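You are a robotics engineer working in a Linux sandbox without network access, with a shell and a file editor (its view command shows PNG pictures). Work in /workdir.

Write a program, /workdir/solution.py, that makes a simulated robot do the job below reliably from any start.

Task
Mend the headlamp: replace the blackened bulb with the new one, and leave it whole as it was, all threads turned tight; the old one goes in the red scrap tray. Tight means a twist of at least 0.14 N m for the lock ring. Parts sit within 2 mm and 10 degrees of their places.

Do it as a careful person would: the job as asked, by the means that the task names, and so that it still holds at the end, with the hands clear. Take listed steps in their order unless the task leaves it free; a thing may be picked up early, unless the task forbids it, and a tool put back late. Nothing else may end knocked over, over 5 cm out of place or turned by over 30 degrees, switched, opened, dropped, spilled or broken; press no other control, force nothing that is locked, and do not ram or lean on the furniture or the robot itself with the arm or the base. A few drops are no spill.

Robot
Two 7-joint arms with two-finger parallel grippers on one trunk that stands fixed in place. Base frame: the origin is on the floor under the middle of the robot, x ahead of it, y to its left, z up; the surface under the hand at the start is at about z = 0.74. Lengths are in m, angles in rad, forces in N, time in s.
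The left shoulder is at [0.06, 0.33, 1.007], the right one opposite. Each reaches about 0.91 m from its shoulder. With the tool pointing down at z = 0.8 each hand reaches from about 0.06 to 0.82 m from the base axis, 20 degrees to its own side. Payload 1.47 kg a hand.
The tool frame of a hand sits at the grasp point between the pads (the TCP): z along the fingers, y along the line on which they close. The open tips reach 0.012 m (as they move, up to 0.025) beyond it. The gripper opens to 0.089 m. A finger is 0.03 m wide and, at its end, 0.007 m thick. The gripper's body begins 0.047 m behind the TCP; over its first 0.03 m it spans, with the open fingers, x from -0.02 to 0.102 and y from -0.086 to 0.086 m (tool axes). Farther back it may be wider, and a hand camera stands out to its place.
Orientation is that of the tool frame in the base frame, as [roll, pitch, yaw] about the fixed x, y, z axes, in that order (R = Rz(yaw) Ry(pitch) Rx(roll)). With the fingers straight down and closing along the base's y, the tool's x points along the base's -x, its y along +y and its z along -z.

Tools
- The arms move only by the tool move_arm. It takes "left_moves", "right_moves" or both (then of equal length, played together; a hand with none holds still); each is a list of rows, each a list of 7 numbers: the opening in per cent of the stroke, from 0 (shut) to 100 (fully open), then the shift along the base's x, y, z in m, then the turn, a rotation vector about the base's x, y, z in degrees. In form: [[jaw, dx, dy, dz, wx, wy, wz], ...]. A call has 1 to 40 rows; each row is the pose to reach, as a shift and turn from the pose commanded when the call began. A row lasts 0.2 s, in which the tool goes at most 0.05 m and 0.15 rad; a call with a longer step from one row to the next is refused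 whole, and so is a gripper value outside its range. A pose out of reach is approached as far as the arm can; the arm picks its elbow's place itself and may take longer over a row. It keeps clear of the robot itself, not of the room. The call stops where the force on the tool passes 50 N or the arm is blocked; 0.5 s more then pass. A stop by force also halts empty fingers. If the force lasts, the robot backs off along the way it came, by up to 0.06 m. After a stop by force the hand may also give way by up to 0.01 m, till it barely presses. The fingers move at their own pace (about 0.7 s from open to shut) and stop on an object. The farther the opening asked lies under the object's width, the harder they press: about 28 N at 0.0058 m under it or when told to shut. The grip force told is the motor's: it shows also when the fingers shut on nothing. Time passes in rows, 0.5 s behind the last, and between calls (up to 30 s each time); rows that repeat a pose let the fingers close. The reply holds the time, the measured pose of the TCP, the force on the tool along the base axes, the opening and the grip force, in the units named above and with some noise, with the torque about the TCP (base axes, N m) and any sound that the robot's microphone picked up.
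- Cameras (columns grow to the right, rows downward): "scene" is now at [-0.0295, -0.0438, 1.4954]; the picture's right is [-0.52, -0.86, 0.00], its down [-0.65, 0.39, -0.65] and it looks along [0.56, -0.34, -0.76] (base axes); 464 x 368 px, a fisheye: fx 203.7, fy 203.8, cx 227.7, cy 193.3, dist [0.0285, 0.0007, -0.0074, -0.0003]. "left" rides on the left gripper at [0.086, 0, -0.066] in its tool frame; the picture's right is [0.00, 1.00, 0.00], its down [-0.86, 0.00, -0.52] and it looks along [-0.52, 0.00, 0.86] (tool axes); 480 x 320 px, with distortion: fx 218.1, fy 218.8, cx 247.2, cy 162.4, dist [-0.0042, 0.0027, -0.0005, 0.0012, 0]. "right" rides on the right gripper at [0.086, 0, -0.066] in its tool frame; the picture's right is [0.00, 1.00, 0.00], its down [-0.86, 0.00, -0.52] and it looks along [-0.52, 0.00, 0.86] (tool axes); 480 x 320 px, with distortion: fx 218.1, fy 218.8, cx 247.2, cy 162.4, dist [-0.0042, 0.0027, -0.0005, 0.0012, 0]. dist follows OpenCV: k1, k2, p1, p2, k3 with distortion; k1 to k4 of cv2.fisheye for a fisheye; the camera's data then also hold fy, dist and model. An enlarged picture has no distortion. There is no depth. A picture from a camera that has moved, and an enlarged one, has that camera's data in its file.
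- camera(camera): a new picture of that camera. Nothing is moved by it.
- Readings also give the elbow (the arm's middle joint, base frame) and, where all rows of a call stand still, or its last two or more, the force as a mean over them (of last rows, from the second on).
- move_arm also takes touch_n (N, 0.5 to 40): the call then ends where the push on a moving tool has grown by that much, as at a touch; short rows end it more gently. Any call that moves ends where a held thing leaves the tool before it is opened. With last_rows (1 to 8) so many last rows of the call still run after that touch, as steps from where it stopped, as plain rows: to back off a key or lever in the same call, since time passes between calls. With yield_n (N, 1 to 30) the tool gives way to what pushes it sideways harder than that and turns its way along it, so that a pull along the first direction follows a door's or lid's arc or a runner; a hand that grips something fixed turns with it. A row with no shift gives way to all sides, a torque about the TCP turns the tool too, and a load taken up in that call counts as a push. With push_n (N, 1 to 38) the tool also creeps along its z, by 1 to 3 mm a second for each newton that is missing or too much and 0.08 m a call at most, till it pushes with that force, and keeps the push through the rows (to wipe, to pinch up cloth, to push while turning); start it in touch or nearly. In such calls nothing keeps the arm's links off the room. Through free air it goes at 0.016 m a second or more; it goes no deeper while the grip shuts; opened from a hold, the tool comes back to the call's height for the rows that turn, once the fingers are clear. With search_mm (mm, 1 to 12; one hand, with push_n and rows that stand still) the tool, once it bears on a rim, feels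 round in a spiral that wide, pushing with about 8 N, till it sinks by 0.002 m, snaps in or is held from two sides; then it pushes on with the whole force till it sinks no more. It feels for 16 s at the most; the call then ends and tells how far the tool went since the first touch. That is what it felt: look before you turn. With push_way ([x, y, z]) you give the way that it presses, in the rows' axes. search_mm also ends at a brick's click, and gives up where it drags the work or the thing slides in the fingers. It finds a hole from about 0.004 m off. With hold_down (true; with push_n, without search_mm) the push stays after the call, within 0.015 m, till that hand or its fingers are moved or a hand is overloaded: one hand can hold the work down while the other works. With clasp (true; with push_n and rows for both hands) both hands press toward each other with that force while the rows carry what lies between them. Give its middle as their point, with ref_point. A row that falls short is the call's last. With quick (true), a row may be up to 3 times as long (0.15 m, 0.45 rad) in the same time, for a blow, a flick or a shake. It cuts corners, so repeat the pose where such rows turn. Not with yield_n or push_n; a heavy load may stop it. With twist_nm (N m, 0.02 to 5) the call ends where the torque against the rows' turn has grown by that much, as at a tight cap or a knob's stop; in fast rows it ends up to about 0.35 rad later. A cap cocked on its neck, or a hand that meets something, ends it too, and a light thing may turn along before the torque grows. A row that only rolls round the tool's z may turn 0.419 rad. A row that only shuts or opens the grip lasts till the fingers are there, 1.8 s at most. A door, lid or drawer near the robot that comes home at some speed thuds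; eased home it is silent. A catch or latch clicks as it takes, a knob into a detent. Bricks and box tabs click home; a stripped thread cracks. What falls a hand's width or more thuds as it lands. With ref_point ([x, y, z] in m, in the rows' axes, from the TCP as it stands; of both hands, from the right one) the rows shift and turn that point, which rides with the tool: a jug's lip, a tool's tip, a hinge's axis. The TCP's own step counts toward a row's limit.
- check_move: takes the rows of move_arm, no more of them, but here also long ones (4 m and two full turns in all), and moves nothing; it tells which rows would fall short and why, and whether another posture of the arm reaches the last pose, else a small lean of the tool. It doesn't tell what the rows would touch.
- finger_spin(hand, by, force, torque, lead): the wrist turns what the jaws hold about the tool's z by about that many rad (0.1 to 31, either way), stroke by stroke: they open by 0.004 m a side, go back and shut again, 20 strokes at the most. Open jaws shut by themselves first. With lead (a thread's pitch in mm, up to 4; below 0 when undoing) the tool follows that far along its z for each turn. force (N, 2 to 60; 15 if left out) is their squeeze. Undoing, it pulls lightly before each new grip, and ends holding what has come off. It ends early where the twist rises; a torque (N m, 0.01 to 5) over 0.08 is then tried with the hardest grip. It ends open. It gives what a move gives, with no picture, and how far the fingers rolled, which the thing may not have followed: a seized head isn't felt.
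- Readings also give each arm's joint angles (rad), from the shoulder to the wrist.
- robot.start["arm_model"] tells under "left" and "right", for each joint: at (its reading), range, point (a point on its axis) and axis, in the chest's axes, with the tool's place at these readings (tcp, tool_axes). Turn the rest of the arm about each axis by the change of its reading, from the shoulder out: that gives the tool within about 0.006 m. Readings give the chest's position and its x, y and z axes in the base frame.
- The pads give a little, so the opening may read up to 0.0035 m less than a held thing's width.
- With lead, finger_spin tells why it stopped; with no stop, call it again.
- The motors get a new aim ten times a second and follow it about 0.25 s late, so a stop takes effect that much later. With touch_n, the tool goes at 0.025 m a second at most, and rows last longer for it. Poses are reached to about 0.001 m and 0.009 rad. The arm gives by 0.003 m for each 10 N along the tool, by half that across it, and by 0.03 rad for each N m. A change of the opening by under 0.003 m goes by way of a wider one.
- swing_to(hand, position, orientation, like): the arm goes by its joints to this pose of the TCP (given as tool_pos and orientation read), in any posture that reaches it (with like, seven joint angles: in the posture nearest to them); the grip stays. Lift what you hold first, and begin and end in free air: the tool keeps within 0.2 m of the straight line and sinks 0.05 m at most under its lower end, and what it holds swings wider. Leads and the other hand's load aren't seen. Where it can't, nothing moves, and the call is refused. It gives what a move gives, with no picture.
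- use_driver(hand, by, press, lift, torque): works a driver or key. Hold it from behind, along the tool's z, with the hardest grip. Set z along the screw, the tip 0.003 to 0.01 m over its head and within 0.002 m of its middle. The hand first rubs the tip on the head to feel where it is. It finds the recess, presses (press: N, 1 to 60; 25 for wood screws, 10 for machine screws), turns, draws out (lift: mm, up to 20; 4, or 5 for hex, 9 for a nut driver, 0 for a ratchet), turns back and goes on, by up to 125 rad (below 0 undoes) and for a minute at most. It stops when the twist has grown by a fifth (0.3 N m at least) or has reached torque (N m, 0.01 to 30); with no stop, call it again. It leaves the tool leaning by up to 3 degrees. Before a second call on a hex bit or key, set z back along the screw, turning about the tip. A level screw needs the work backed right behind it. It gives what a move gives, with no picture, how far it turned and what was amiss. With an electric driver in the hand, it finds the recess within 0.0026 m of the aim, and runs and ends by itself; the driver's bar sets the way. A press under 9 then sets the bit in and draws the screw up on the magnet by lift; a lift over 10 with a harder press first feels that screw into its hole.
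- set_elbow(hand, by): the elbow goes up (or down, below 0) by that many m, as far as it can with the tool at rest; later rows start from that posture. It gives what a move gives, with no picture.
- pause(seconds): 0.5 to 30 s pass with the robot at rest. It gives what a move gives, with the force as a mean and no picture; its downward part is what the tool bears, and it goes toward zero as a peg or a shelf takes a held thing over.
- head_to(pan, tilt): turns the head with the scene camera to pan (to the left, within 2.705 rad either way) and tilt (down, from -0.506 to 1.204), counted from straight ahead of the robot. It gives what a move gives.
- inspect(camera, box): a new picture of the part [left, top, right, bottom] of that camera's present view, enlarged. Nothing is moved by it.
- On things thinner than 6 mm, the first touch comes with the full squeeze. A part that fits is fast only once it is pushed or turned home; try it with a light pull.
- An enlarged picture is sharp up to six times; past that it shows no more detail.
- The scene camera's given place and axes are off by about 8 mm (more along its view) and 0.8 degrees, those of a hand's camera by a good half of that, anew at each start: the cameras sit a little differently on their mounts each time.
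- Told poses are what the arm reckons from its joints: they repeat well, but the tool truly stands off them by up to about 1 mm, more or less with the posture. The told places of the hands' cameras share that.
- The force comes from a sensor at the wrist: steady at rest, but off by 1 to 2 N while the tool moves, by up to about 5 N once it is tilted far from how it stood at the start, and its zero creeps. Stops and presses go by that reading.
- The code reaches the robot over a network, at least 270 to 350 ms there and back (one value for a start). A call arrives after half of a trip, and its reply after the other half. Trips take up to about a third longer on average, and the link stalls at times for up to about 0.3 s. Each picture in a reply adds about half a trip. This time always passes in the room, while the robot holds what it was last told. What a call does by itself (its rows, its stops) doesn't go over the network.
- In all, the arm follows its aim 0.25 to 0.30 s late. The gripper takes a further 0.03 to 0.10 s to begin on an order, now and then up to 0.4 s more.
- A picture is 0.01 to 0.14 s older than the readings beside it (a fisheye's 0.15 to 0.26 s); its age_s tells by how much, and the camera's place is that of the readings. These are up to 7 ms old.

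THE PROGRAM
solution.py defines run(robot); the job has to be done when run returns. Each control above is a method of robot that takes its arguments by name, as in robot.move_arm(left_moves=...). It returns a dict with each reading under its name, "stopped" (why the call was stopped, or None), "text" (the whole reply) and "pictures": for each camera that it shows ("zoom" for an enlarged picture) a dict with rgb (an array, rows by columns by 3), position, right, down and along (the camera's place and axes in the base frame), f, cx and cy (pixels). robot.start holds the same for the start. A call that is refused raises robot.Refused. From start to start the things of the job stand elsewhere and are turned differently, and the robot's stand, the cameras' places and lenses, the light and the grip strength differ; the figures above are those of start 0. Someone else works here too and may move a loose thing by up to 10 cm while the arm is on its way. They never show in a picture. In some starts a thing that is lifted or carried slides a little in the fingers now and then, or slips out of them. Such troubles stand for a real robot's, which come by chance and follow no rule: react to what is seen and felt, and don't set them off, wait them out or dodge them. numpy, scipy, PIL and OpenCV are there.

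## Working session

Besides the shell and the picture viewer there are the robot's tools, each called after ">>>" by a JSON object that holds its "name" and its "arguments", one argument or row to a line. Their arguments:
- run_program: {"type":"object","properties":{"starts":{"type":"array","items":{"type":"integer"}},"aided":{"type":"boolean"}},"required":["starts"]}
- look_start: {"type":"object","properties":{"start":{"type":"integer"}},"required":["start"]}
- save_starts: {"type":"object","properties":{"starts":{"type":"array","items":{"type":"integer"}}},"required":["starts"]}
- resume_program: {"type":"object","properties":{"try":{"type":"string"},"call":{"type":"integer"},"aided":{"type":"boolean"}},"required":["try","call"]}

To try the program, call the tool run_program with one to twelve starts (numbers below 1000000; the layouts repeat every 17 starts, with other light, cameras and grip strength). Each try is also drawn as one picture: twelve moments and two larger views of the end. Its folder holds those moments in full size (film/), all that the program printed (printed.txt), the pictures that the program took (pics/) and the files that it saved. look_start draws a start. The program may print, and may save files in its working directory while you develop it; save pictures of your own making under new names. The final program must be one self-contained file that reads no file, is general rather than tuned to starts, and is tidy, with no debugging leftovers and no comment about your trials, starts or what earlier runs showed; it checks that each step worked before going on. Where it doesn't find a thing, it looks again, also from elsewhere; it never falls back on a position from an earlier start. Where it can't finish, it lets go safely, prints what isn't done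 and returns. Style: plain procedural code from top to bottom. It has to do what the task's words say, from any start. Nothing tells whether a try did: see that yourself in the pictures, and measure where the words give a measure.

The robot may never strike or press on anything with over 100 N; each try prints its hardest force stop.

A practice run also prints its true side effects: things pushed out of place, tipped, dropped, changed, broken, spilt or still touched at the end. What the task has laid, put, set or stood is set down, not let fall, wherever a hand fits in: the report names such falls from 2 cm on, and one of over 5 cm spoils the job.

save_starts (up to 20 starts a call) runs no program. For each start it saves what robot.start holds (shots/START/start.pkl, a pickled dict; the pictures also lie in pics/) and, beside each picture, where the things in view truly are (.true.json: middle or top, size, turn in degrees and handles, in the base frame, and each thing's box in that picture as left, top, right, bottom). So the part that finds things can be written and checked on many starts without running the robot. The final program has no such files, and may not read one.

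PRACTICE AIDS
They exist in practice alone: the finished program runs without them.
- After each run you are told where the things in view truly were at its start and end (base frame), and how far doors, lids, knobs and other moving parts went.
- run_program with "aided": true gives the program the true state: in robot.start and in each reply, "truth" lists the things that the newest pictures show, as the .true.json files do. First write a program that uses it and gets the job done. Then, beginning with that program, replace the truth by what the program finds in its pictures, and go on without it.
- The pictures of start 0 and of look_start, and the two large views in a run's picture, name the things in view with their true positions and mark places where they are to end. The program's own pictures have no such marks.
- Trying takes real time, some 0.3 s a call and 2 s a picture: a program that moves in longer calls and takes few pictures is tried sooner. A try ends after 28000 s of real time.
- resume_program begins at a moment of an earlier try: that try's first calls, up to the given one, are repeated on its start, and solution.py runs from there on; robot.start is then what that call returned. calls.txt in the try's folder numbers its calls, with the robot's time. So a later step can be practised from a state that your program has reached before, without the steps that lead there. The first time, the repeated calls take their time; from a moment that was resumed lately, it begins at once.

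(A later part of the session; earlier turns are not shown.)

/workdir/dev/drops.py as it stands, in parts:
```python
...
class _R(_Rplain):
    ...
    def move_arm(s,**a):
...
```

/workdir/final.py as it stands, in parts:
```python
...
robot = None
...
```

View /tmp/m.png

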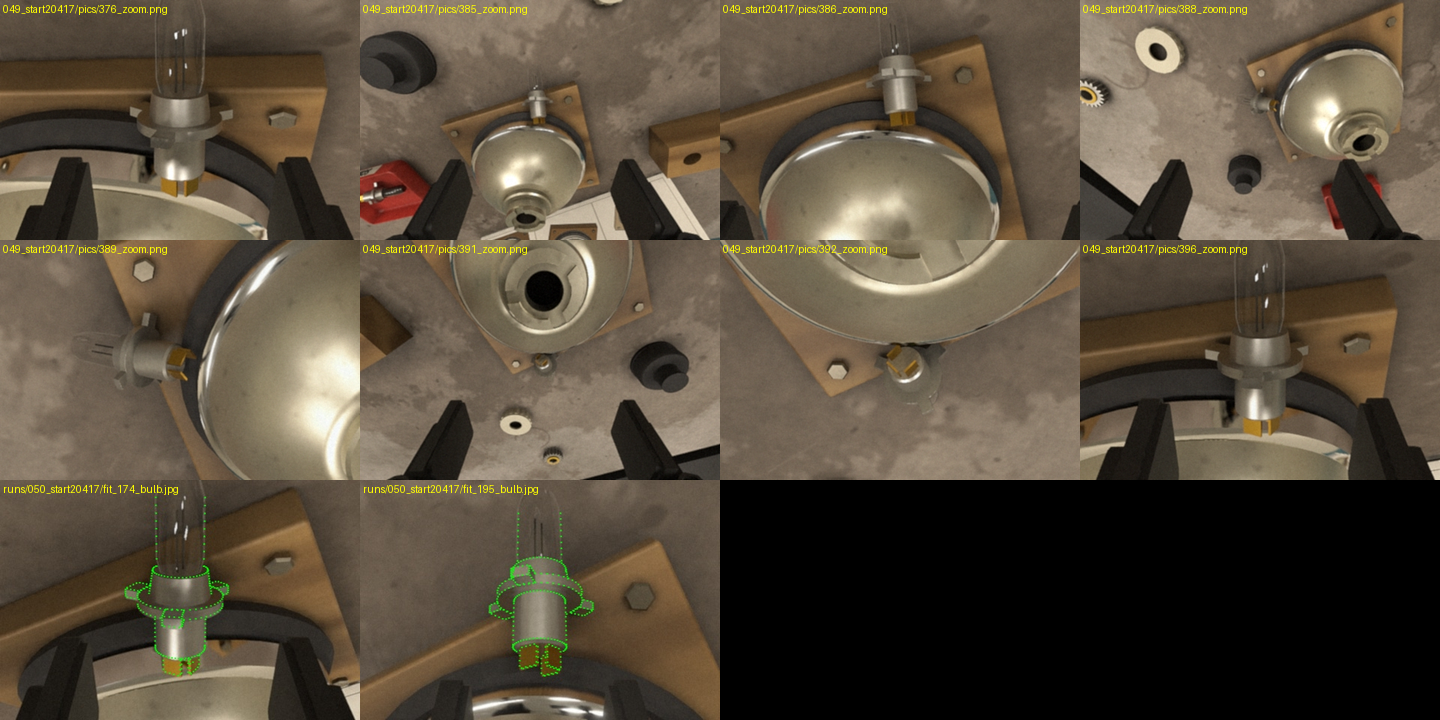

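```bash
cd /workdir; awk '$1>=165 && $1<=200' runs/049_start20417/calls.txt | tr '\n' ';'; cat > solution.py <<'E'
def run(robot):
    s=robot.start
    print(s['right_width'],s['right_contact_force'],s['right_tool_pos'],s['right_grasp_force'])
    r=robot.move_arm(right_moves=[[0,0,0,0.002*k,0,0,0] for k in range(1,7)],touch_n=20)
    print(r['right_width'],r['right_contact_force'],r['stopped'])
    r=robot.move_arm(right_moves=[[0,0,0,0.012*k,0,0,0] for k in range(1,5)])
    print(r['right_width'],r['right_contact_force'],r['stopped'])
    robot.inspect(camera='right',box=[150,120,350,253])
E
```

```text
165 416.4 s pause;166 416.7 s inspect;167 417.3 s inspect;168 446.4 s move_arm;169 446.8 s inspect;170 472.2 s move_arm;171 474.3 s move_arm;172 482.4 s move_arm;173 484.1 s move_arm;174 484.4 s inspect;175 486.6 s move_arm;176 489.5 s move_arm;177 491.0 s move_arm;178 492.5 s move_arm;179 494.4 s move_arm;180 496.6 s move_arm;181 499.0 s move_arm;182 500.7 s move_arm;183 501.1 s inspect;184 501.7 s inspect;185 506.0 s move_arm;186 506.4 s inspect;187 507.0 s inspect;188 511.4 s move_arm;189 511.7 s inspect;190 512.5 s inspect;191 544.3 s move_arm;192 552.0 s move_arm;193 552.3 s inspect;194 554.5 s move_arm;195 557.4 s move_arm;196 558.9 s move_arm;197 561.0 s move_arm;198 562.5 s move_arm;199 564.6 s move_arm;200 566.8 s move_arm;
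```

>>> {"name": "resume_program", "arguments": {
  "try": "049_start20417",
  "call": 332
}}

```text
start 20417: the program ran to its end; ended at 1042 s after 3 calls; force stops 0; side effects: hl bulb is still touched; picture: runs/051_start20417/film.png
truly, at the start (base frame, m): new bulb middle [0.558, -0.003, 0.764], turned 21.0 degrees; rubber boot middle [0.66, -0.05, 0.859], turned -90.0 degrees; scrap top [0.66, -0.32, 0.744], turned -90.0 degrees; yellow marked input gear middle [0.34, 0.09, 0.748], turned -102.0 degrees
truly, at the end (base frame, m): new bulb middle [0.56, -0.008, 0.824], turned 39.0 degrees; lock ring middle [0.469, 0.101, 0.747], turned -60.0 degrees; rubber boot middle [0.48, -0.139, 0.766], turned -80.0 degrees; blackened bulb middle [0.652, -0.317, 0.755], turned -28.0 degrees; scrap top [0.66, -0.32, 0.744], turned -90.0 degrees; yellow marked input gear middle [0.34, 0.09, 0.748], turned -102.0 degrees; bulb block middle [0.7, 0.2, 0.765], turned -90.0 degrees; red scrap tray middle [0.66, -0.32, 0.755], turned -90.0 degrees; leaflet middle [0.918, -0.021, 0.873], turned -77.0 degrees
0.029 [-0.9, 1.3, 2.4] [0.56, -0.0036, 0.788] 27.7
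0.029 [-0.4, 1.1, -0.9] None
0.029 [-0.1, 1.0, -1.4] None
```

```bash
cd /workdir; ls; wc -l src/*; cat src/f_work.py
```

```text
dev
final.py
pics
runs
shots
solution.py
src
start0
  112 src/a_head.py
  109 src/b_arm.py
   65 src/c_see.py
  236 src/d_fit.py
  448 src/e_find.py
  503 src/f_work.py
 1473 total


# ---------------------------------------------------------------- planning a grip

def grip(width, floor, slant=0):
    """Tool pose in a part's frame, slanted about the closing line, with the fingers 2 mm over a floor."""
    beyond = np.sign(slant) * min(8, 15.5 * (1 - np.cos(np.radians(slant)))) * MM
    tips = shift(x=-beyond) @ turn(y=slant) @ FINGERS_DOWN
    lowest = apply(tips, grid([-15.5 * MM, 15.5 * MM], [0], [-28 * MM, 0]))[:, 2].min()
    return shift(z=floor + 2 * MM - lowest) @ tips @ shift(z=-finger_reach(width))


def grips(name):
    """The ways to hold a part, as cost, grip and width.

    At need a round part is held aslant or from its underside, and a bulb by its flange.
    """
    usual = [(0, 0, PARTS[name]["width"], PARTS[name]["floor"])]
    at_need = {"boot": [(100, 180, 63 * MM, -27 * MM)], "ring": [(100, 180, 55 * MM, 0.0)]}.get(
        name, [(100, 0, 34 * MM, -19 * MM), (200, 0, 34 * MM, -26 * MM)])
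    aslant = 0 if SHAPES[name] is BULB else 100
    return [(cost + aslant * (slant != 0) + 0.3 * abs(slant), turn(y=side) @ grip(width, floor, slant), width)
            for cost, side, width, floor in usual + at_need for slant in SLANTS]


def room(name, pose, opening):
    """How far the hand at this pose and opening is from everything but the part."""
    return clearance(apply(pose, gripper(round(opening / MM))["points"]), but=[name])


def opening_for(name, pose, width):
    """The opening with which to take or leave a part: a narrow one where room is scarce."""
    return width + (PLAY if room(name, pose, width + PLAY) > 1 * MM else PLAY / 2)


def effort(hand, name, pose, width):
    """How awkward it is to take or leave the part with the tool at this pose; infinite if it cannot be done."""
    leaning = tilt(pose @ FINGERS_DOWN)
    if leaning > 58 or not in_reach(hand, pose):
        return np.inf
    above, back = shift(z=HOVER) @ pose, pose @ shift(z=-STAND_OFF)
    if not all(in_reach(hand, other, 7 * MM) for other in (above, back)):
        return np.inf
    if any(near(other, unreached, 0.03, 20) for other in (above, back) for unreached in state["unreached"]):
        return np.inf
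    gaps = [room(name, other, width + extra) for extra in (0, PLAY / 2, PLAY) for other in (pose, above)]
    if min(gaps[:4]) < 0.5 * MM:
        return np.inf
    return (0.3 * leaning + 2 * max(0, 12 - min(gaps) / MM) + 0.02 * abs(roll(hand, pose) - 150)
            + 3 * max(strain(hand, pose), strain(hand, above)))


def plan(name, goals, exact=None, step=10):
    """Choose a hand, a hold (a grip with its width) and a goal for a part.

    The goals are pairs of cost and pose, and leave the part's turn about its own axis open. An exact
    goal fixes that too, and is taken if it can be done easily. A round part goes on the lamp only when
    it is held from straight above. The grips are tried all round the part, in finer steps at need.
    """
    sunk = TABLE - apply(things[name], SHAPES[name]["points"])[:, 2].min()
    start = shift(z=max(0.0, sunk)) @ things[name]
    least, best = np.inf, None
    for (own_cost, held, width), hand in product(grips(name), SIDE):
        if own_cost > least:
            continue
        tools = {angle: start @ turn(z=angle) @ held for angle in range(0, 360, step)}
        taking = {angle: own_cost + effort(hand, name, pose, width) for angle, pose in tools.items()}
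        easiest = min(taking, key=taking.get)
        choices = [(easiest, cost, goal @ turn(z=-easiest)) for cost, goal in goals]
        choices += [(angle, 0, exact) for angle in taking if exact is not None]
        fits_lamp = SHAPES[name] is BULB or own_cost == 0
        for angle, cost, goal in choices:
            if cost + taking[angle] < least and (fits_lamp or off_lamp(goal)):
                cost += taking[angle] + 1.1 * effort(hand, name, goal @ turn(z=angle) @ held, width)
                if cost < least:
                    least, best = cost, (hand, (inverse(things[name]) @ tools[angle], width), goal)
    if best is None and step > 2:
        return plan(name, goals, exact, step=2)
    if best is None:
        raise Setback(f"there is no way to take hold of the {name}")
    return best


def resting(name, point, leaning):
    """Poses with the part's middle over a point on a level surface, leaning by this much in all directions."""
    for angle, towards in product({leaning, -leaning}, range(0, 360, 20)):
        pose = turn(z=towards) @ turn(y=angle)
        points = apply(pose, SHAPES[name]["points"])
        low, high = points.min(0), points.max(0)
        yield shift(*point - np.r_[(low + high)[:2] / 2, low[2]]) @ pose


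def free_place(name):
    """A bare place on the table near the lamp, well away from everything else."""
    lamp = place(things["lamp"])
    points = grid(np.arange(0.38, 0.62, 0.01), span(0.35, 0.01), [TABLE])
    gaps = [area.query(points[:, :2])[0] / 0.09 for area, _ in state["clutter"]]
    gaps += [length((points - place(pose))[:, :2]) / {"lamp": 0.2, "tray": 0.17}.get(other, 0.14)
             for other, pose in things.items() if other != name]
    from_shoulder = length(points - SHOULDER[nearer_hand(lamp)])
    merit = 3 * np.minimum(np.min(gaps, 0), 1) - length(points - lamp) - 2 * np.maximum(from_shoulder, 0.66)
    return points[merit.argmax()]


def parking(name, cost=0):
    """Goals on the bare table. A bulb lies down; a round part stands upright, or else on its side.

    What lies is best left with its top towards a shoulder, as it can then be set upright.
    """
    point = free_place(name)
    inward = bearing(SHOULDER[nearer_hand(point)] - point)
    leanings = (79, 50, 0) if SHAPES[name] is BULB else (0, 90)
    return [(cost + 300 * rank + 0.3 * (leaning > 0) * abs(wrap(bearing(goal[:3, 2]) - inward)), goal)
            for rank, leaning in enumerate(leanings) for goal in resting(name, point, leaning)]


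def on_lamp(name, cost):
    return [(cost, home(name) @ turn(z=angle)) for angle in range(0, 360, 10)]


# ---------------------------------------------------------------- handling

def close_on(hand, name, width):
    set_opening(hand, 0.0)
    if abs(reading(hand, "width") - width) > 5 * MM:
        raise Setback(f"the fingers did not close on the {name}")
    state["held"], state["in hand"] = name, inverse(tool(hand)) @ things[name]


def grasp(hand, name, hold):
    """Take hold of a part, after a last look from close by."""
    held, width = hold
    use_hand(hand)
    set_opening(hand, opening_for(name, things[name] @ held, width))
    travel(hand, things[name] @ held @ shift(z=-STAND_OFF))
    if abs(joint(hand, 6)) < 8:
        state["unreached"].append(tool(hand))
        raise Setback(f"the {hand} wrist is too straight for this grip")
    state["seen"].discard(name)
    pose, support = glance(hand, name, [things[name]], 5 * MM, [3, 3, 0.1, 0.3, 0.3, 1])
    if support < PARTS[name]["support"] or not near(pose, things[name], 6 * MM, 5):
        raise Setback(f"the {name} is no longer where it was")
    things[name] = pose
    move(hand, pose @ held @ shift(z=-STAND_OFF))
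    if move(hand, pose @ held, step=0.008, touch_n=8):
        state["unreached"].append(pose @ held @ shift(z=-STAND_OFF))
        raise Setback(f"the fingers met something on their way to the {name}")
    move(hand, pose @ held)
    close_on(hand, name, width)


def lift(hand, force):
    """Draw the held part straight up, pulling no harder than this. Returns whether it came."""
    top = shift(z=HOVER) @ tool(hand)
    if move(hand, shift(z=0.012) @ tool(hand), step=0.002, touch_n=force):
        return False
    move(hand, top, step=0.015)
    return True


def pick_up(hand, name, hold):
    grasp(hand, name, hold)
    if not lift(hand, 20):
        release(hand)
        raise Setback(f"the {name} is stuck")


def measure_in_hand(hand):
    """See how the held part sits in the fingers, as it may have slid."""
    name = state["held"]
    guesses = [shift(z=slid * MM) @ tool(hand) @ state["in hand"] for slid in (0, -3, 3, -6, 6, -9, 9, -12)]
    pose, support = glance(hand, name, guesses, 6 * MM, [5, 5, 5, 6, 6, 6])
    if support > PARTS[name]["support"]:
        state["in hand"] = inverse(tool(hand)) @ pose


def tool_for(goal, height=0.0):
    return shift(z=height) @ goal @ inverse(state["in hand"])


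def hover_over(hand, goal):
    travel(hand, tool_for(goal, HOVER))
    measure_in_hand(hand)


def lower(hand, goal, force=3):
    """Bring the held part down on its goal till it touches. Returns how far above the goal it then is."""
    move(hand, tool_for(goal, HOVER - 0.004))
    if not move(hand, tool_for(goal, 0.015), step=0.006, touch_n=force + 2):
        move(hand, tool_for(goal, 0.015))
        move(hand, tool_for(goal, -0.01), step=0.001, touch_n=force)
    return height_over(hand, goal)


def height_over(hand, goal):
    return (tool(hand) @ state["in hand"] - goal)[2, 3]


def feel_in(hand, force, search_mm):
    """Press the held part down while feeling round for its opening, then ease off."""
    play(hand, [tool(hand)] * 5, push_n=force, push_way=[0, 0, -1], search_mm=search_mm)
    bear(hand, 1)


def bear(hand, force):
    """Sink or rise in small steps till the hand presses down with this force, or pulls if it is below 0."""
    for _ in range(10):
        excess = reading(hand, "contact_force")[2] - force
        if abs(excess) < 0.8:
            return True
        play(hand, [shift(z=0.3 * MM * excess) @ tool(hand)] * 3)
    return False


def release(hand):
    """Let go, and draw the fingers back."""
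    name, state["held"] = state["held"], None
    things[name] = tool(hand) @ state["in hand"]
    set_opening(hand, opening_for(name, tool(hand), float(reading(hand, "width"))))
    move(hand, tool(hand) @ shift(z=-STAND_OFF), step=0.01)


def back_off(hand, goal, trouble):
    move(hand, tool_for(goal, HOVER), step=0.01)
    raise Setback(trouble)


def set_down(hand, goal):
    hover_over(hand, goal)
    if lower(hand, goal) > 12 * MM:
        state["clutter"].append((cKDTree([goal[:2, 3]]), TABLE + 0.05))
        back_off(hand, goal, f"something is in the way of the {state['held']}")
    release(hand)


def recover(hand):
    """After a setback: put down what is still held, and bring the hand up into free air."""
    name, width = state["held"], float(reading(hand, "width"))
    if name == "ring" and on_neck(tool(hand) @ state["in hand"]):
        release(hand)
    elif name:
        square = turn(z=90 - bearing(state["in hand"][1]))
        choices = [(cost + effort(hand, name, tool_for(goal @ square), width), -tilt(tool_for(goal @ square)), goal)
                   for cost, goal in parking(name)]
        set_down(hand, min(choices, key=lambda choice: choice[:2])[2] @ square)
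    elif state["opening"][hand] == 0:
        set_opening(hand, width + PLAY)
    move(hand, tool(hand) @ shift(z=-0.03), step=0.01)
    state["upset"] = False


# ---------------------------------------------------------------- turning the ring

def on_neck(ring):
    error = inverse(home("ring")) @ ring
    return length(error[:2, 3]) < 5 * MM and error[2, 3] < 14 * MM and tilt(error) < 15


def twist(hand, angle, step, lead=0.0, **options):
    """Turn the held part about the upright through its middle, anticlockwise from above, rising by the lead."""
    middle = shift(*place(tool(hand) @ state["in hand"]))
    angles = np.linspace(0, angle, int(abs(angle) / step) + 2)[1:]
    return play(hand, [shift(z=lead * part / 360) @ middle @ turn(z=part) @ inverse(middle) @ tool(hand)
                       for part in angles], **options)


def room_to_turn(hand, way):
    """How far the hand can still turn anticlockwise (way 1) or clockwise (way -1)."""
    return max(0.0, 158 - way * SIDE[hand] * joint(hand, 7))


def wind_back(hand, way):
    """Open, turn back as far as the wrist goes, and grip the ring squarely for a stroke this way."""
    ring, width = tool(hand) @ state["in hand"], PARTS["ring"]["width"]
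    middle = shift(*things["lamp"][:2, 3], ring[2, 3])
    things["ring"], state["held"] = middle @ turn(z=lean_and_yaw(ring)[1]), None
    set_opening(hand, width + PLAY)
    twist(hand, -way * room_to_turn(hand, -way), 8)
    move(hand, middle @ turn(z=lean_and_yaw(tool(hand) @ FINGERS_DOWN)[1]) @ grip(width, PARTS["ring"]["floor"]))
    close_on(hand, "ring", width)


def unscrew(hand):
    """Undo the held ring till a light pull lifts it off."""
    for _ in range(5):
        if room_to_turn(hand, 1) < 250:
            wind_back(hand, 1)
        twist(hand, room_to_turn(hand, 1), 8, PITCH)
        gripping = tool(hand)
        if lift(hand, 5):
            return
        move(hand, gripping)
    raise Setback("the ring does not come off")


def twist_felt(hand):
    """The torque on the hand about the upright, as the mean of the last reading and a new one."""
    last = reading(hand, "wrist_torque")[2]
    state["reply"] = robot.pause(seconds=0.5)
    return (last + reading(hand, "wrist_torque")[2]) / 2


def snug(hand, zero):
    """Turn the held ring on in small steps till it is tight or runs free again. Returns the twist."""
    if room_to_turn(hand, -1) < 30:
        wind_back(hand, -1)
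    for step in range(10):
        twist(hand, -3, 1)
        felt = twist_felt(hand) - zero
        if felt >= TIGHT or step > 1 and felt < 0.06:
            break
    return felt


def tighten(hand, zero):
    """Screw the held ring down. It clamps only if it also resists being turned back."""
    for _ in range(8):
        if room_to_turn(hand, -1) < 40:
            wind_back(hand, -1)
        if twist(hand, -room_to_turn(hand, -1), 5, push_n=4, twist_nm=0.08) and snug(hand, zero) >= TIGHT:
            twist(hand, 4, 1)
            if zero - twist_felt(hand) > 0.1:
                return snug(hand, zero)
            state["thread"] -= 100
            unscrew(hand)
            raise Setback("the ring has stopped without clamping")
    raise Setback("the ring does not get tight")


# ---------------------------------------------------------------- the steps of the job

def seated(name):
    error = inverse(home(name)) @ things[name]
    return length(error[:2, 3]) < 3 * MM and error[2, 3] < 1.9 * MM and tilt(error) < 5


def place_lamp(name):
    """Take the lamp's pose from a part that sits in it."""
    part = things[name]
    things["lamp"] = things["socket"] = shift(*place(part)) @ turn(z=lean_and_yaw(part)[1]) @ inverse(SEAT[name])


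def put_aside(name):
    """Take the boot or the ring from where it is, and stand it on the table."""
    hand, hold, goal = plan(name, parking(name))
    if name == "ring" and on_neck(things["ring"]):
        grasp(hand, name, hold)
        unscrew(hand)
    else:
        pick_up(hand, name, hold)
    set_down(hand, goal)


def in_tray():
    """Look at the tray from close by, and tell whether the old bulb lies in it."""
    look_at_tray()
    x, y, z = apply(inverse(things["tray"]) @ things["old bulb"], [0, 0, -0.01])
    return abs(x) < 0.06 and abs(y) < 0.045 and z < 0.035


def scrap_old_bulb():
    goals = [(78 - leaning, goal) for leaning in (78, 64, 50, 30)
             for goal in resting("old bulb", place(things["tray"]), leaning)]
    hand, hold, goal = plan("old bulb", goals + parking("old bulb", 150))
    pick_up(hand, "old bulb", hold)
    set_down(hand, goal)


def fit_new_bulb():
    """Seat the bulb in its slots; where one grip cannot do that, bring it to where the next one can."""
    hand, hold, goal = plan("new bulb", on_lamp("new bulb", 40) + parking("new bulb", 150), home("new bulb"))
    pick_up(hand, "new bulb", hold)
    if off_lamp(goal):
        return set_down(hand, goal)
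    aligned = near(goal, home("new bulb"), 0.01, 3)
    hover_over(hand, goal)
    socket, support = glance(hand, "socket", [things["lamp"]], 4 * MM, [3, 3, 0.3, 0.02, 0.02, 3])
    if support > 0.3:
        goal = socket @ inverse(things["lamp"]) @ goal
    if lower(hand, goal, 5) > 14 * MM:
        back_off(hand, goal, "the new bulb has missed the socket")
    measure_in_hand(hand)
    for angle in (0, 2.5, -5):
        if aligned and height_over(hand, goal) > 1.8 * MM:
            twist(hand, angle, 1, twist_nm=0.05)
            feel_in(hand, 8, 2)
    release(hand)


def fit_ring():
    """Start the ring on its thread so that it ends as it sat, and turn it tight."""
    hand, hold, goal = plan("ring", on_lamp("ring", 60) + parking("ring", 150), home("ring") @ turn(z=state["thread"]))
    if state["twist"] or off_lamp(goal):
        state["twist"] = 0.0
        return put_aside("ring")
    if on_neck(things["ring"]):
        grasp(hand, "ring", hold)
        zero = twist_felt(hand)
    else:
        pick_up(hand, "ring", hold)
        hover_over(hand, goal)
        zero = twist_felt(hand)
        if lower(hand, goal, 4) > 6 * MM:
            feel_in(hand, 6, 3)
        if height_over(hand, goal) > 13 * MM:
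            back_off(hand, goal, "the ring has missed the neck")
    state["twist"] = tighten(hand, zero)
    release(hand)


def fit_boot():
    """Push the boot home, and try it with a light pull."""
    hand, hold, goal = plan("boot", on_lamp("boot", 20) + parking("boot", 150), home("boot"))
    if off_lamp(goal):
        return put_aside("boot")
    pick_up(hand, "boot", hold)
    hover_over(hand, goal)
    if lower(hand, goal, 4) > 4 * MM:
        feel_in(hand, 10, 4)
    bear(hand, 10)
    if not bear(hand, -2.5):
        back_off(hand, goal, "the boot does not stay on")
    bear(hand, 1)
    state["boot fast"] = True
    release(hand)


def work_on(name, step=None, done=lambda: True):
    """Repeat a step till a look at the part shows that it is done."""
    for _ in range(10):
        try:
            if state["upset"]:
                recover(state["hand"])
            if name not in state["seen"]:
                find(name)
            if done():
                return
            step()
        except (Setback, robot.Refused) as setback:
            print("Setback:", setback)
            state["upset"] = True
            state["seen"].discard(name)
    raise GiveUp(f"too many setbacks with the {name}")


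def mend_lamp(undone):
    """Do the job, striking each step off the list once it is seen to be done."""
    survey()
    work_on("boot")
    place_lamp("boot")
    note_clutter()
    things["boot"] = home("boot")
    work_on("new bulb")

    work_on("boot", lambda: put_aside("boot"), lambda: off_lamp(things["boot"]))
    things["ring"] = home("ring")
    state["seen"].add("ring")
    work_on("ring", lambda: put_aside("ring"), lambda: off_lamp(things["ring"]))

    things["old bulb"] = home("old bulb")
    work_on("old bulb")
    if off_lamp(things["old bulb"]) or tilt(things["old bulb"]) > 10:
        raise GiveUp("the old bulb is not in its socket")
    place_lamp("old bulb")
    work_on("old bulb", scrap_old_bulb, in_tray)
    undone.pop(0)

    work_on("new bulb", fit_new_bulb, lambda: seated("new bulb"))
    undone.pop(0)
    work_on("ring", fit_ring, lambda: state["twist"] >= TIGHT and seated("ring"))
    undone.pop(0)
    work_on("boot", fit_boot, lambda: state["boot fast"] and seated("boot"))
    undone.pop(0)


def stand_clear():
    """Put down whatever is still held, and take both hands away from the work."""
    for _ in range(3):
        try:
            if state["held"] or state["upset"]:
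                recover(state["hand"])
            return rest_both()
        except (Setback, robot.Refused) as setback:
            print("Setback:", setback)


def run(robot_to_use):
    global robot
    robot = robot_to_use
    things.clear()
    state.clear()
    state.update({"reply": robot.start, "lens": dict(robot.start["pictures"]), "calibrated": set(),
                  "hand": "left", "opening": dict.fromkeys(SIDE, STROKE), "held": None, "upset": False,
                  "seen": set(), "clutter": [], "unreached": [], "bulb has fallen": False,
                  "thread": THREAD, "twist": 0.0, "boot fast": False})
    state["mount"] = {hand: inverse(tool(hand)) @ told_camera(state["lens"][hand]) for hand in SIDE}
    undone = ["old bulb into the tray", "new bulb into the socket", "lock ring on and tight", "boot on"]
    try:
        mend_lamp(undone)
        print(f"The lamp is mended; the lock ring was turned to {state['twist']:.2f} N m.")
    except (GiveUp, Setback, robot.Refused) as reason:
        print(f"Stopped, as {reason}. Not done: {', '.join(undone)}.")
    stand_clear()
```

```bash
cd /workdir; cat src/a_head.py src/b_arm.py; cat dev/build.sh
```

```text
"""Replace the blackened bulb of a headlamp.

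The boot is pulled off, the lock ring undone and the old bulb laid in the tray; the new bulb is
seated in its slots, the ring turned tight and the boot pushed home. Parts are located by fitting
their shapes to the edges in the pictures. Poses are 4 x 4 matrices in metres, angles in degrees.
"""
from functools import lru_cache
from itertools import product

import cv2
import numpy as np
from scipy.spatial import cKDTree
from scipy.spatial.transform import Rotation

MM = 0.001
TABLE = 0.74
LAMP_HEIGHT = 0.145
PITCH = 2.4 * MM        # of the lock ring's thread
THREAD = 532            # the ring's turn from the start of its thread till it clamps
TIGHT = 0.19            # N m

SIDE = {"left": 1, "right": -1}
SHOULDER = {"left": np.array([0.06, 0.33, 1.007]), "right": np.array([0.06, -0.33, 1.007])}
USUAL_POSTURE = [-0.46, 0.2, 0.0, 1.8, 0.0, 1.6, -2.36]
STROKE = 0.0888
MAX_STRETCH = 0.635     # from the shoulder to the wrist
HOVER = 0.058           # a carried part over its place
STAND_OFF = 0.04        # the hand behind its grip, for a last look
PLAY = 0.016            # how much wider than a part the fingers open
SLANTS = [0] + [way * slant for slant in (8, 16, 25, 35, 45, 55, 65, 75, 85, 95) for way in (1, -1)]

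robot = None
state = {}              # the last reply, and what is known of the robot and of the job's progress
things = {}             # the pose of each thing found so far


class Setback(Exception):
    """A step went wrong, and may be tried again."""


class GiveUp(Exception):
    """The job cannot be carried on."""


# ---------------------------------------------------------------- geometry

def shift(x=0.0, y=0.0, z=0.0):
    pose = np.eye(4)
    pose[:3, 3] = x, y, z
    return pose


def turn(x=0.0, y=0.0, z=0.0):
    """Pose that turns by the rotation vector (x, y, z)."""
    pose = np.eye(4)
    pose[:3, :3] = Rotation.from_rotvec([x, y, z], degrees=True).as_matrix()
    return pose


def inverse(pose):
    return np.linalg.inv(pose)


def place(pose):
    return pose[:3, 3].copy()


def apply(pose, points):
    return np.asarray(points) @ pose[:3, :3].T + pose[:3, 3]


def rotation_vector(pose):
    return Rotation.from_matrix(pose[:3, :3]).as_rotvec(degrees=True)


def bearing(vector):
    return np.degrees(np.arctan2(vector[1], vector[0]))


def wrap(angle):
    return (angle + 180) % 360 - 180


def tilt(pose):
    return np.degrees(np.arccos(np.clip(pose[2, 2], -1, 1)))


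def length(vectors):
    return np.linalg.norm(vectors, axis=-1)


def grid(*axes):
    return np.stack(np.meshgrid(*axes, indexing="ij"), -1).reshape(-1, len(axes))


def span(half, step):
    count = int(round(half / step))
    return np.arange(-count, count + 1) * step


def lean(towards, angle):
    """Turn that tips the vertical by the angle towards a bearing."""
    return turn(z=towards) @ turn(y=angle) @ turn(z=-towards)


def lean_and_yaw(pose):
    """Split an orientation into a lean of its z axis (a rotation vector) after a yaw."""
    leaning = lean(bearing(pose[:3, 2]), tilt(pose))
    return rotation_vector(leaning), bearing((leaning.T @ pose)[:3, 0])


FINGERS_DOWN = turn(y=180)


# ---------------------------------------------------------------- arms

def tool(hand):
    reply = state["reply"]
    pose = shift(*reply[hand + "_tool_pos"])
    pose[:3, :3] = Rotation.from_euler("xyz", reply[hand + "_orientation"]).as_matrix()
    return pose


def reading(hand, name):
    return np.array(state["reply"][hand + "_" + name])


def joint(hand, number):
    return np.degrees(reading(hand, "joint angles")[number - 1])


def finger_reach(width):
    """How far the finger tips stand beyond the TCP at this opening."""
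    return np.sqrt(0.055 ** 2 - (width / 2 - 0.009) ** 2) - 0.030


def wrist_point(hand, pose):
    along = pose[:3, 2]
    point = place(pose) - 0.247 * along
    outward = point - SHOULDER[hand]
    outward -= (outward @ along) * along
    return point - 0.076 * outward / length(outward)


def stretch(hand, pose):
    return length(wrist_point(hand, pose) - SHOULDER[hand])


def strain(hand, pose):
    """How far the hand is among the poses where the wrist may flip: in line with the forearm, or bent up past it."""
    reach = wrist_point(hand, pose) - SHOULDER[hand]
    at_wrist = np.arccos(min(1.0, (reach @ reach + 0.351 ** 2 - 0.298 ** 2) / (2 * 0.351 * length(reach))))
    forearm = lean(bearing(reach), np.degrees(np.arccos(reach[2] / length(reach)) + at_wrist) + 12.6)
    down, aside = np.degrees(np.arcsin(pose[:3, 2] @ forearm[:3, :2]))
    return max(0.0, -down - 22) + 3 * max(0.0, 20 - np.hypot(max(0.0, down), aside))


def flipped(hand):
    return abs(joint(hand, 5)) > 90 and joint(hand, 6) < 0


def roll(hand, pose):
    """The hand's roll, 0 to 360; the last joint has its stops where the camera faces the shoulder."""
    yaw = lean_and_yaw(pose @ FINGERS_DOWN)[1]
    return SIDE[hand] * (yaw - bearing(place(pose) - SHOULDER[hand])) % 360


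def in_reach(hand, pose, spare=0.0):
    margin = 18 + 0.4 * tilt(pose @ FINGERS_DOWN)
    return stretch(hand, pose) < MAX_STRETCH + spare and margin < roll(hand, pose) < 360 - margin


def hand_pose(hand, point, rolled, leaning=0.0):
    """Tool pose at a point, with this roll, and the wrist leaning back towards the shoulder."""
    outward = bearing(point - SHOULDER[hand])
    return shift(*point) @ lean(outward, -leaning) @ turn(z=outward + SIDE[hand] * rolled) @ FINGERS_DOWN


def between(hand, start, goal, step, last_joint=None):
    """Poses on the straight way from start to goal, rolling the way that avoids the last joint's stops."""
    last_joint = roll(hand, start) - 180 if last_joint is None else last_joint
    rolling = roll(hand, goal) - roll(hand, start)
    rolling -= 360 * round((last_joint + rolling + 180 - roll(hand, goal)) / 360)
    swinging = wrap(bearing(place(goal) - SHOULDER[hand]) - bearing(place(start) - SHOULDER[hand]))
    yawing = SIDE[hand] * rolling + swinging
    lean_0, yaw_0 = lean_and_yaw(start @ FINGERS_DOWN)
    leaning = lean_and_yaw(goal @ FINGERS_DOWN)[0] - lean_0
    way = place(goal) - place(start)
    count = int(max(length(way) / step, (length(leaning) + abs(yawing)) / 7)) + 1
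    return [shift(*place(start) + part * way) @ turn(*lean_0 + part * leaning) @ turn(z=yaw_0 + part * yawing)
            @ FINGERS_DOWN for part in np.arange(1, count + 1) / count]


def play(hand, poses, **options):
    """Move through the poses with the present opening. Returns why the arm stopped short, if it did."""
    opening = float(np.clip(100 * state["opening"][hand] / STROKE, 0, 100))
    start = tool(hand)
    for first in range(0, len(poses), 40):
        part = poses[first:first + 40]
        rows = [[opening, *(place(pose) - place(start)).tolist(), *rotation_vector(pose @ inverse(start)).tolist()]
                for pose in part]
        state["reply"] = robot.move_arm(**{hand + "_moves": rows}, **options)
        if state["held"] and reading(hand, "width") < PARTS[state["held"]]["width"] - 6 * MM:
            name, state["held"] = state["held"], None
            things[name] = tool(hand) @ state["in hand"]
            state["bulb has fallen"] |= SHAPES[name] is BULB
            raise Setback(f"the {name} has slipped out of the fingers")
        if state["reply"]["stopped"]:
            return state["reply"]["stopped"]
        start = part[-1]
    return None


def move(hand, goal, step=0.03, **options):
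    poses = between(hand, tool(hand), goal, step, joint(hand, 7))
    return play(hand, poses + poses[-1:] * 2, **options)


def set_opening(hand, width):
    state["opening"][hand] = width
    play(hand, [tool(hand)] * 2)
#!/bin/bash
cd /workdir; cat src/*.py > final.py
if [ "$1" = final ]; then cp final.py solution.py; else cat final.py dev/tail.py $1 > solution.py; fi
python3 -c "import ast;ast.parse(open('/workdir/solution.py').read())" && python3 -c "import sys;sys.path.insert(0,'/workdir');import solution" && wc -l final.py
```

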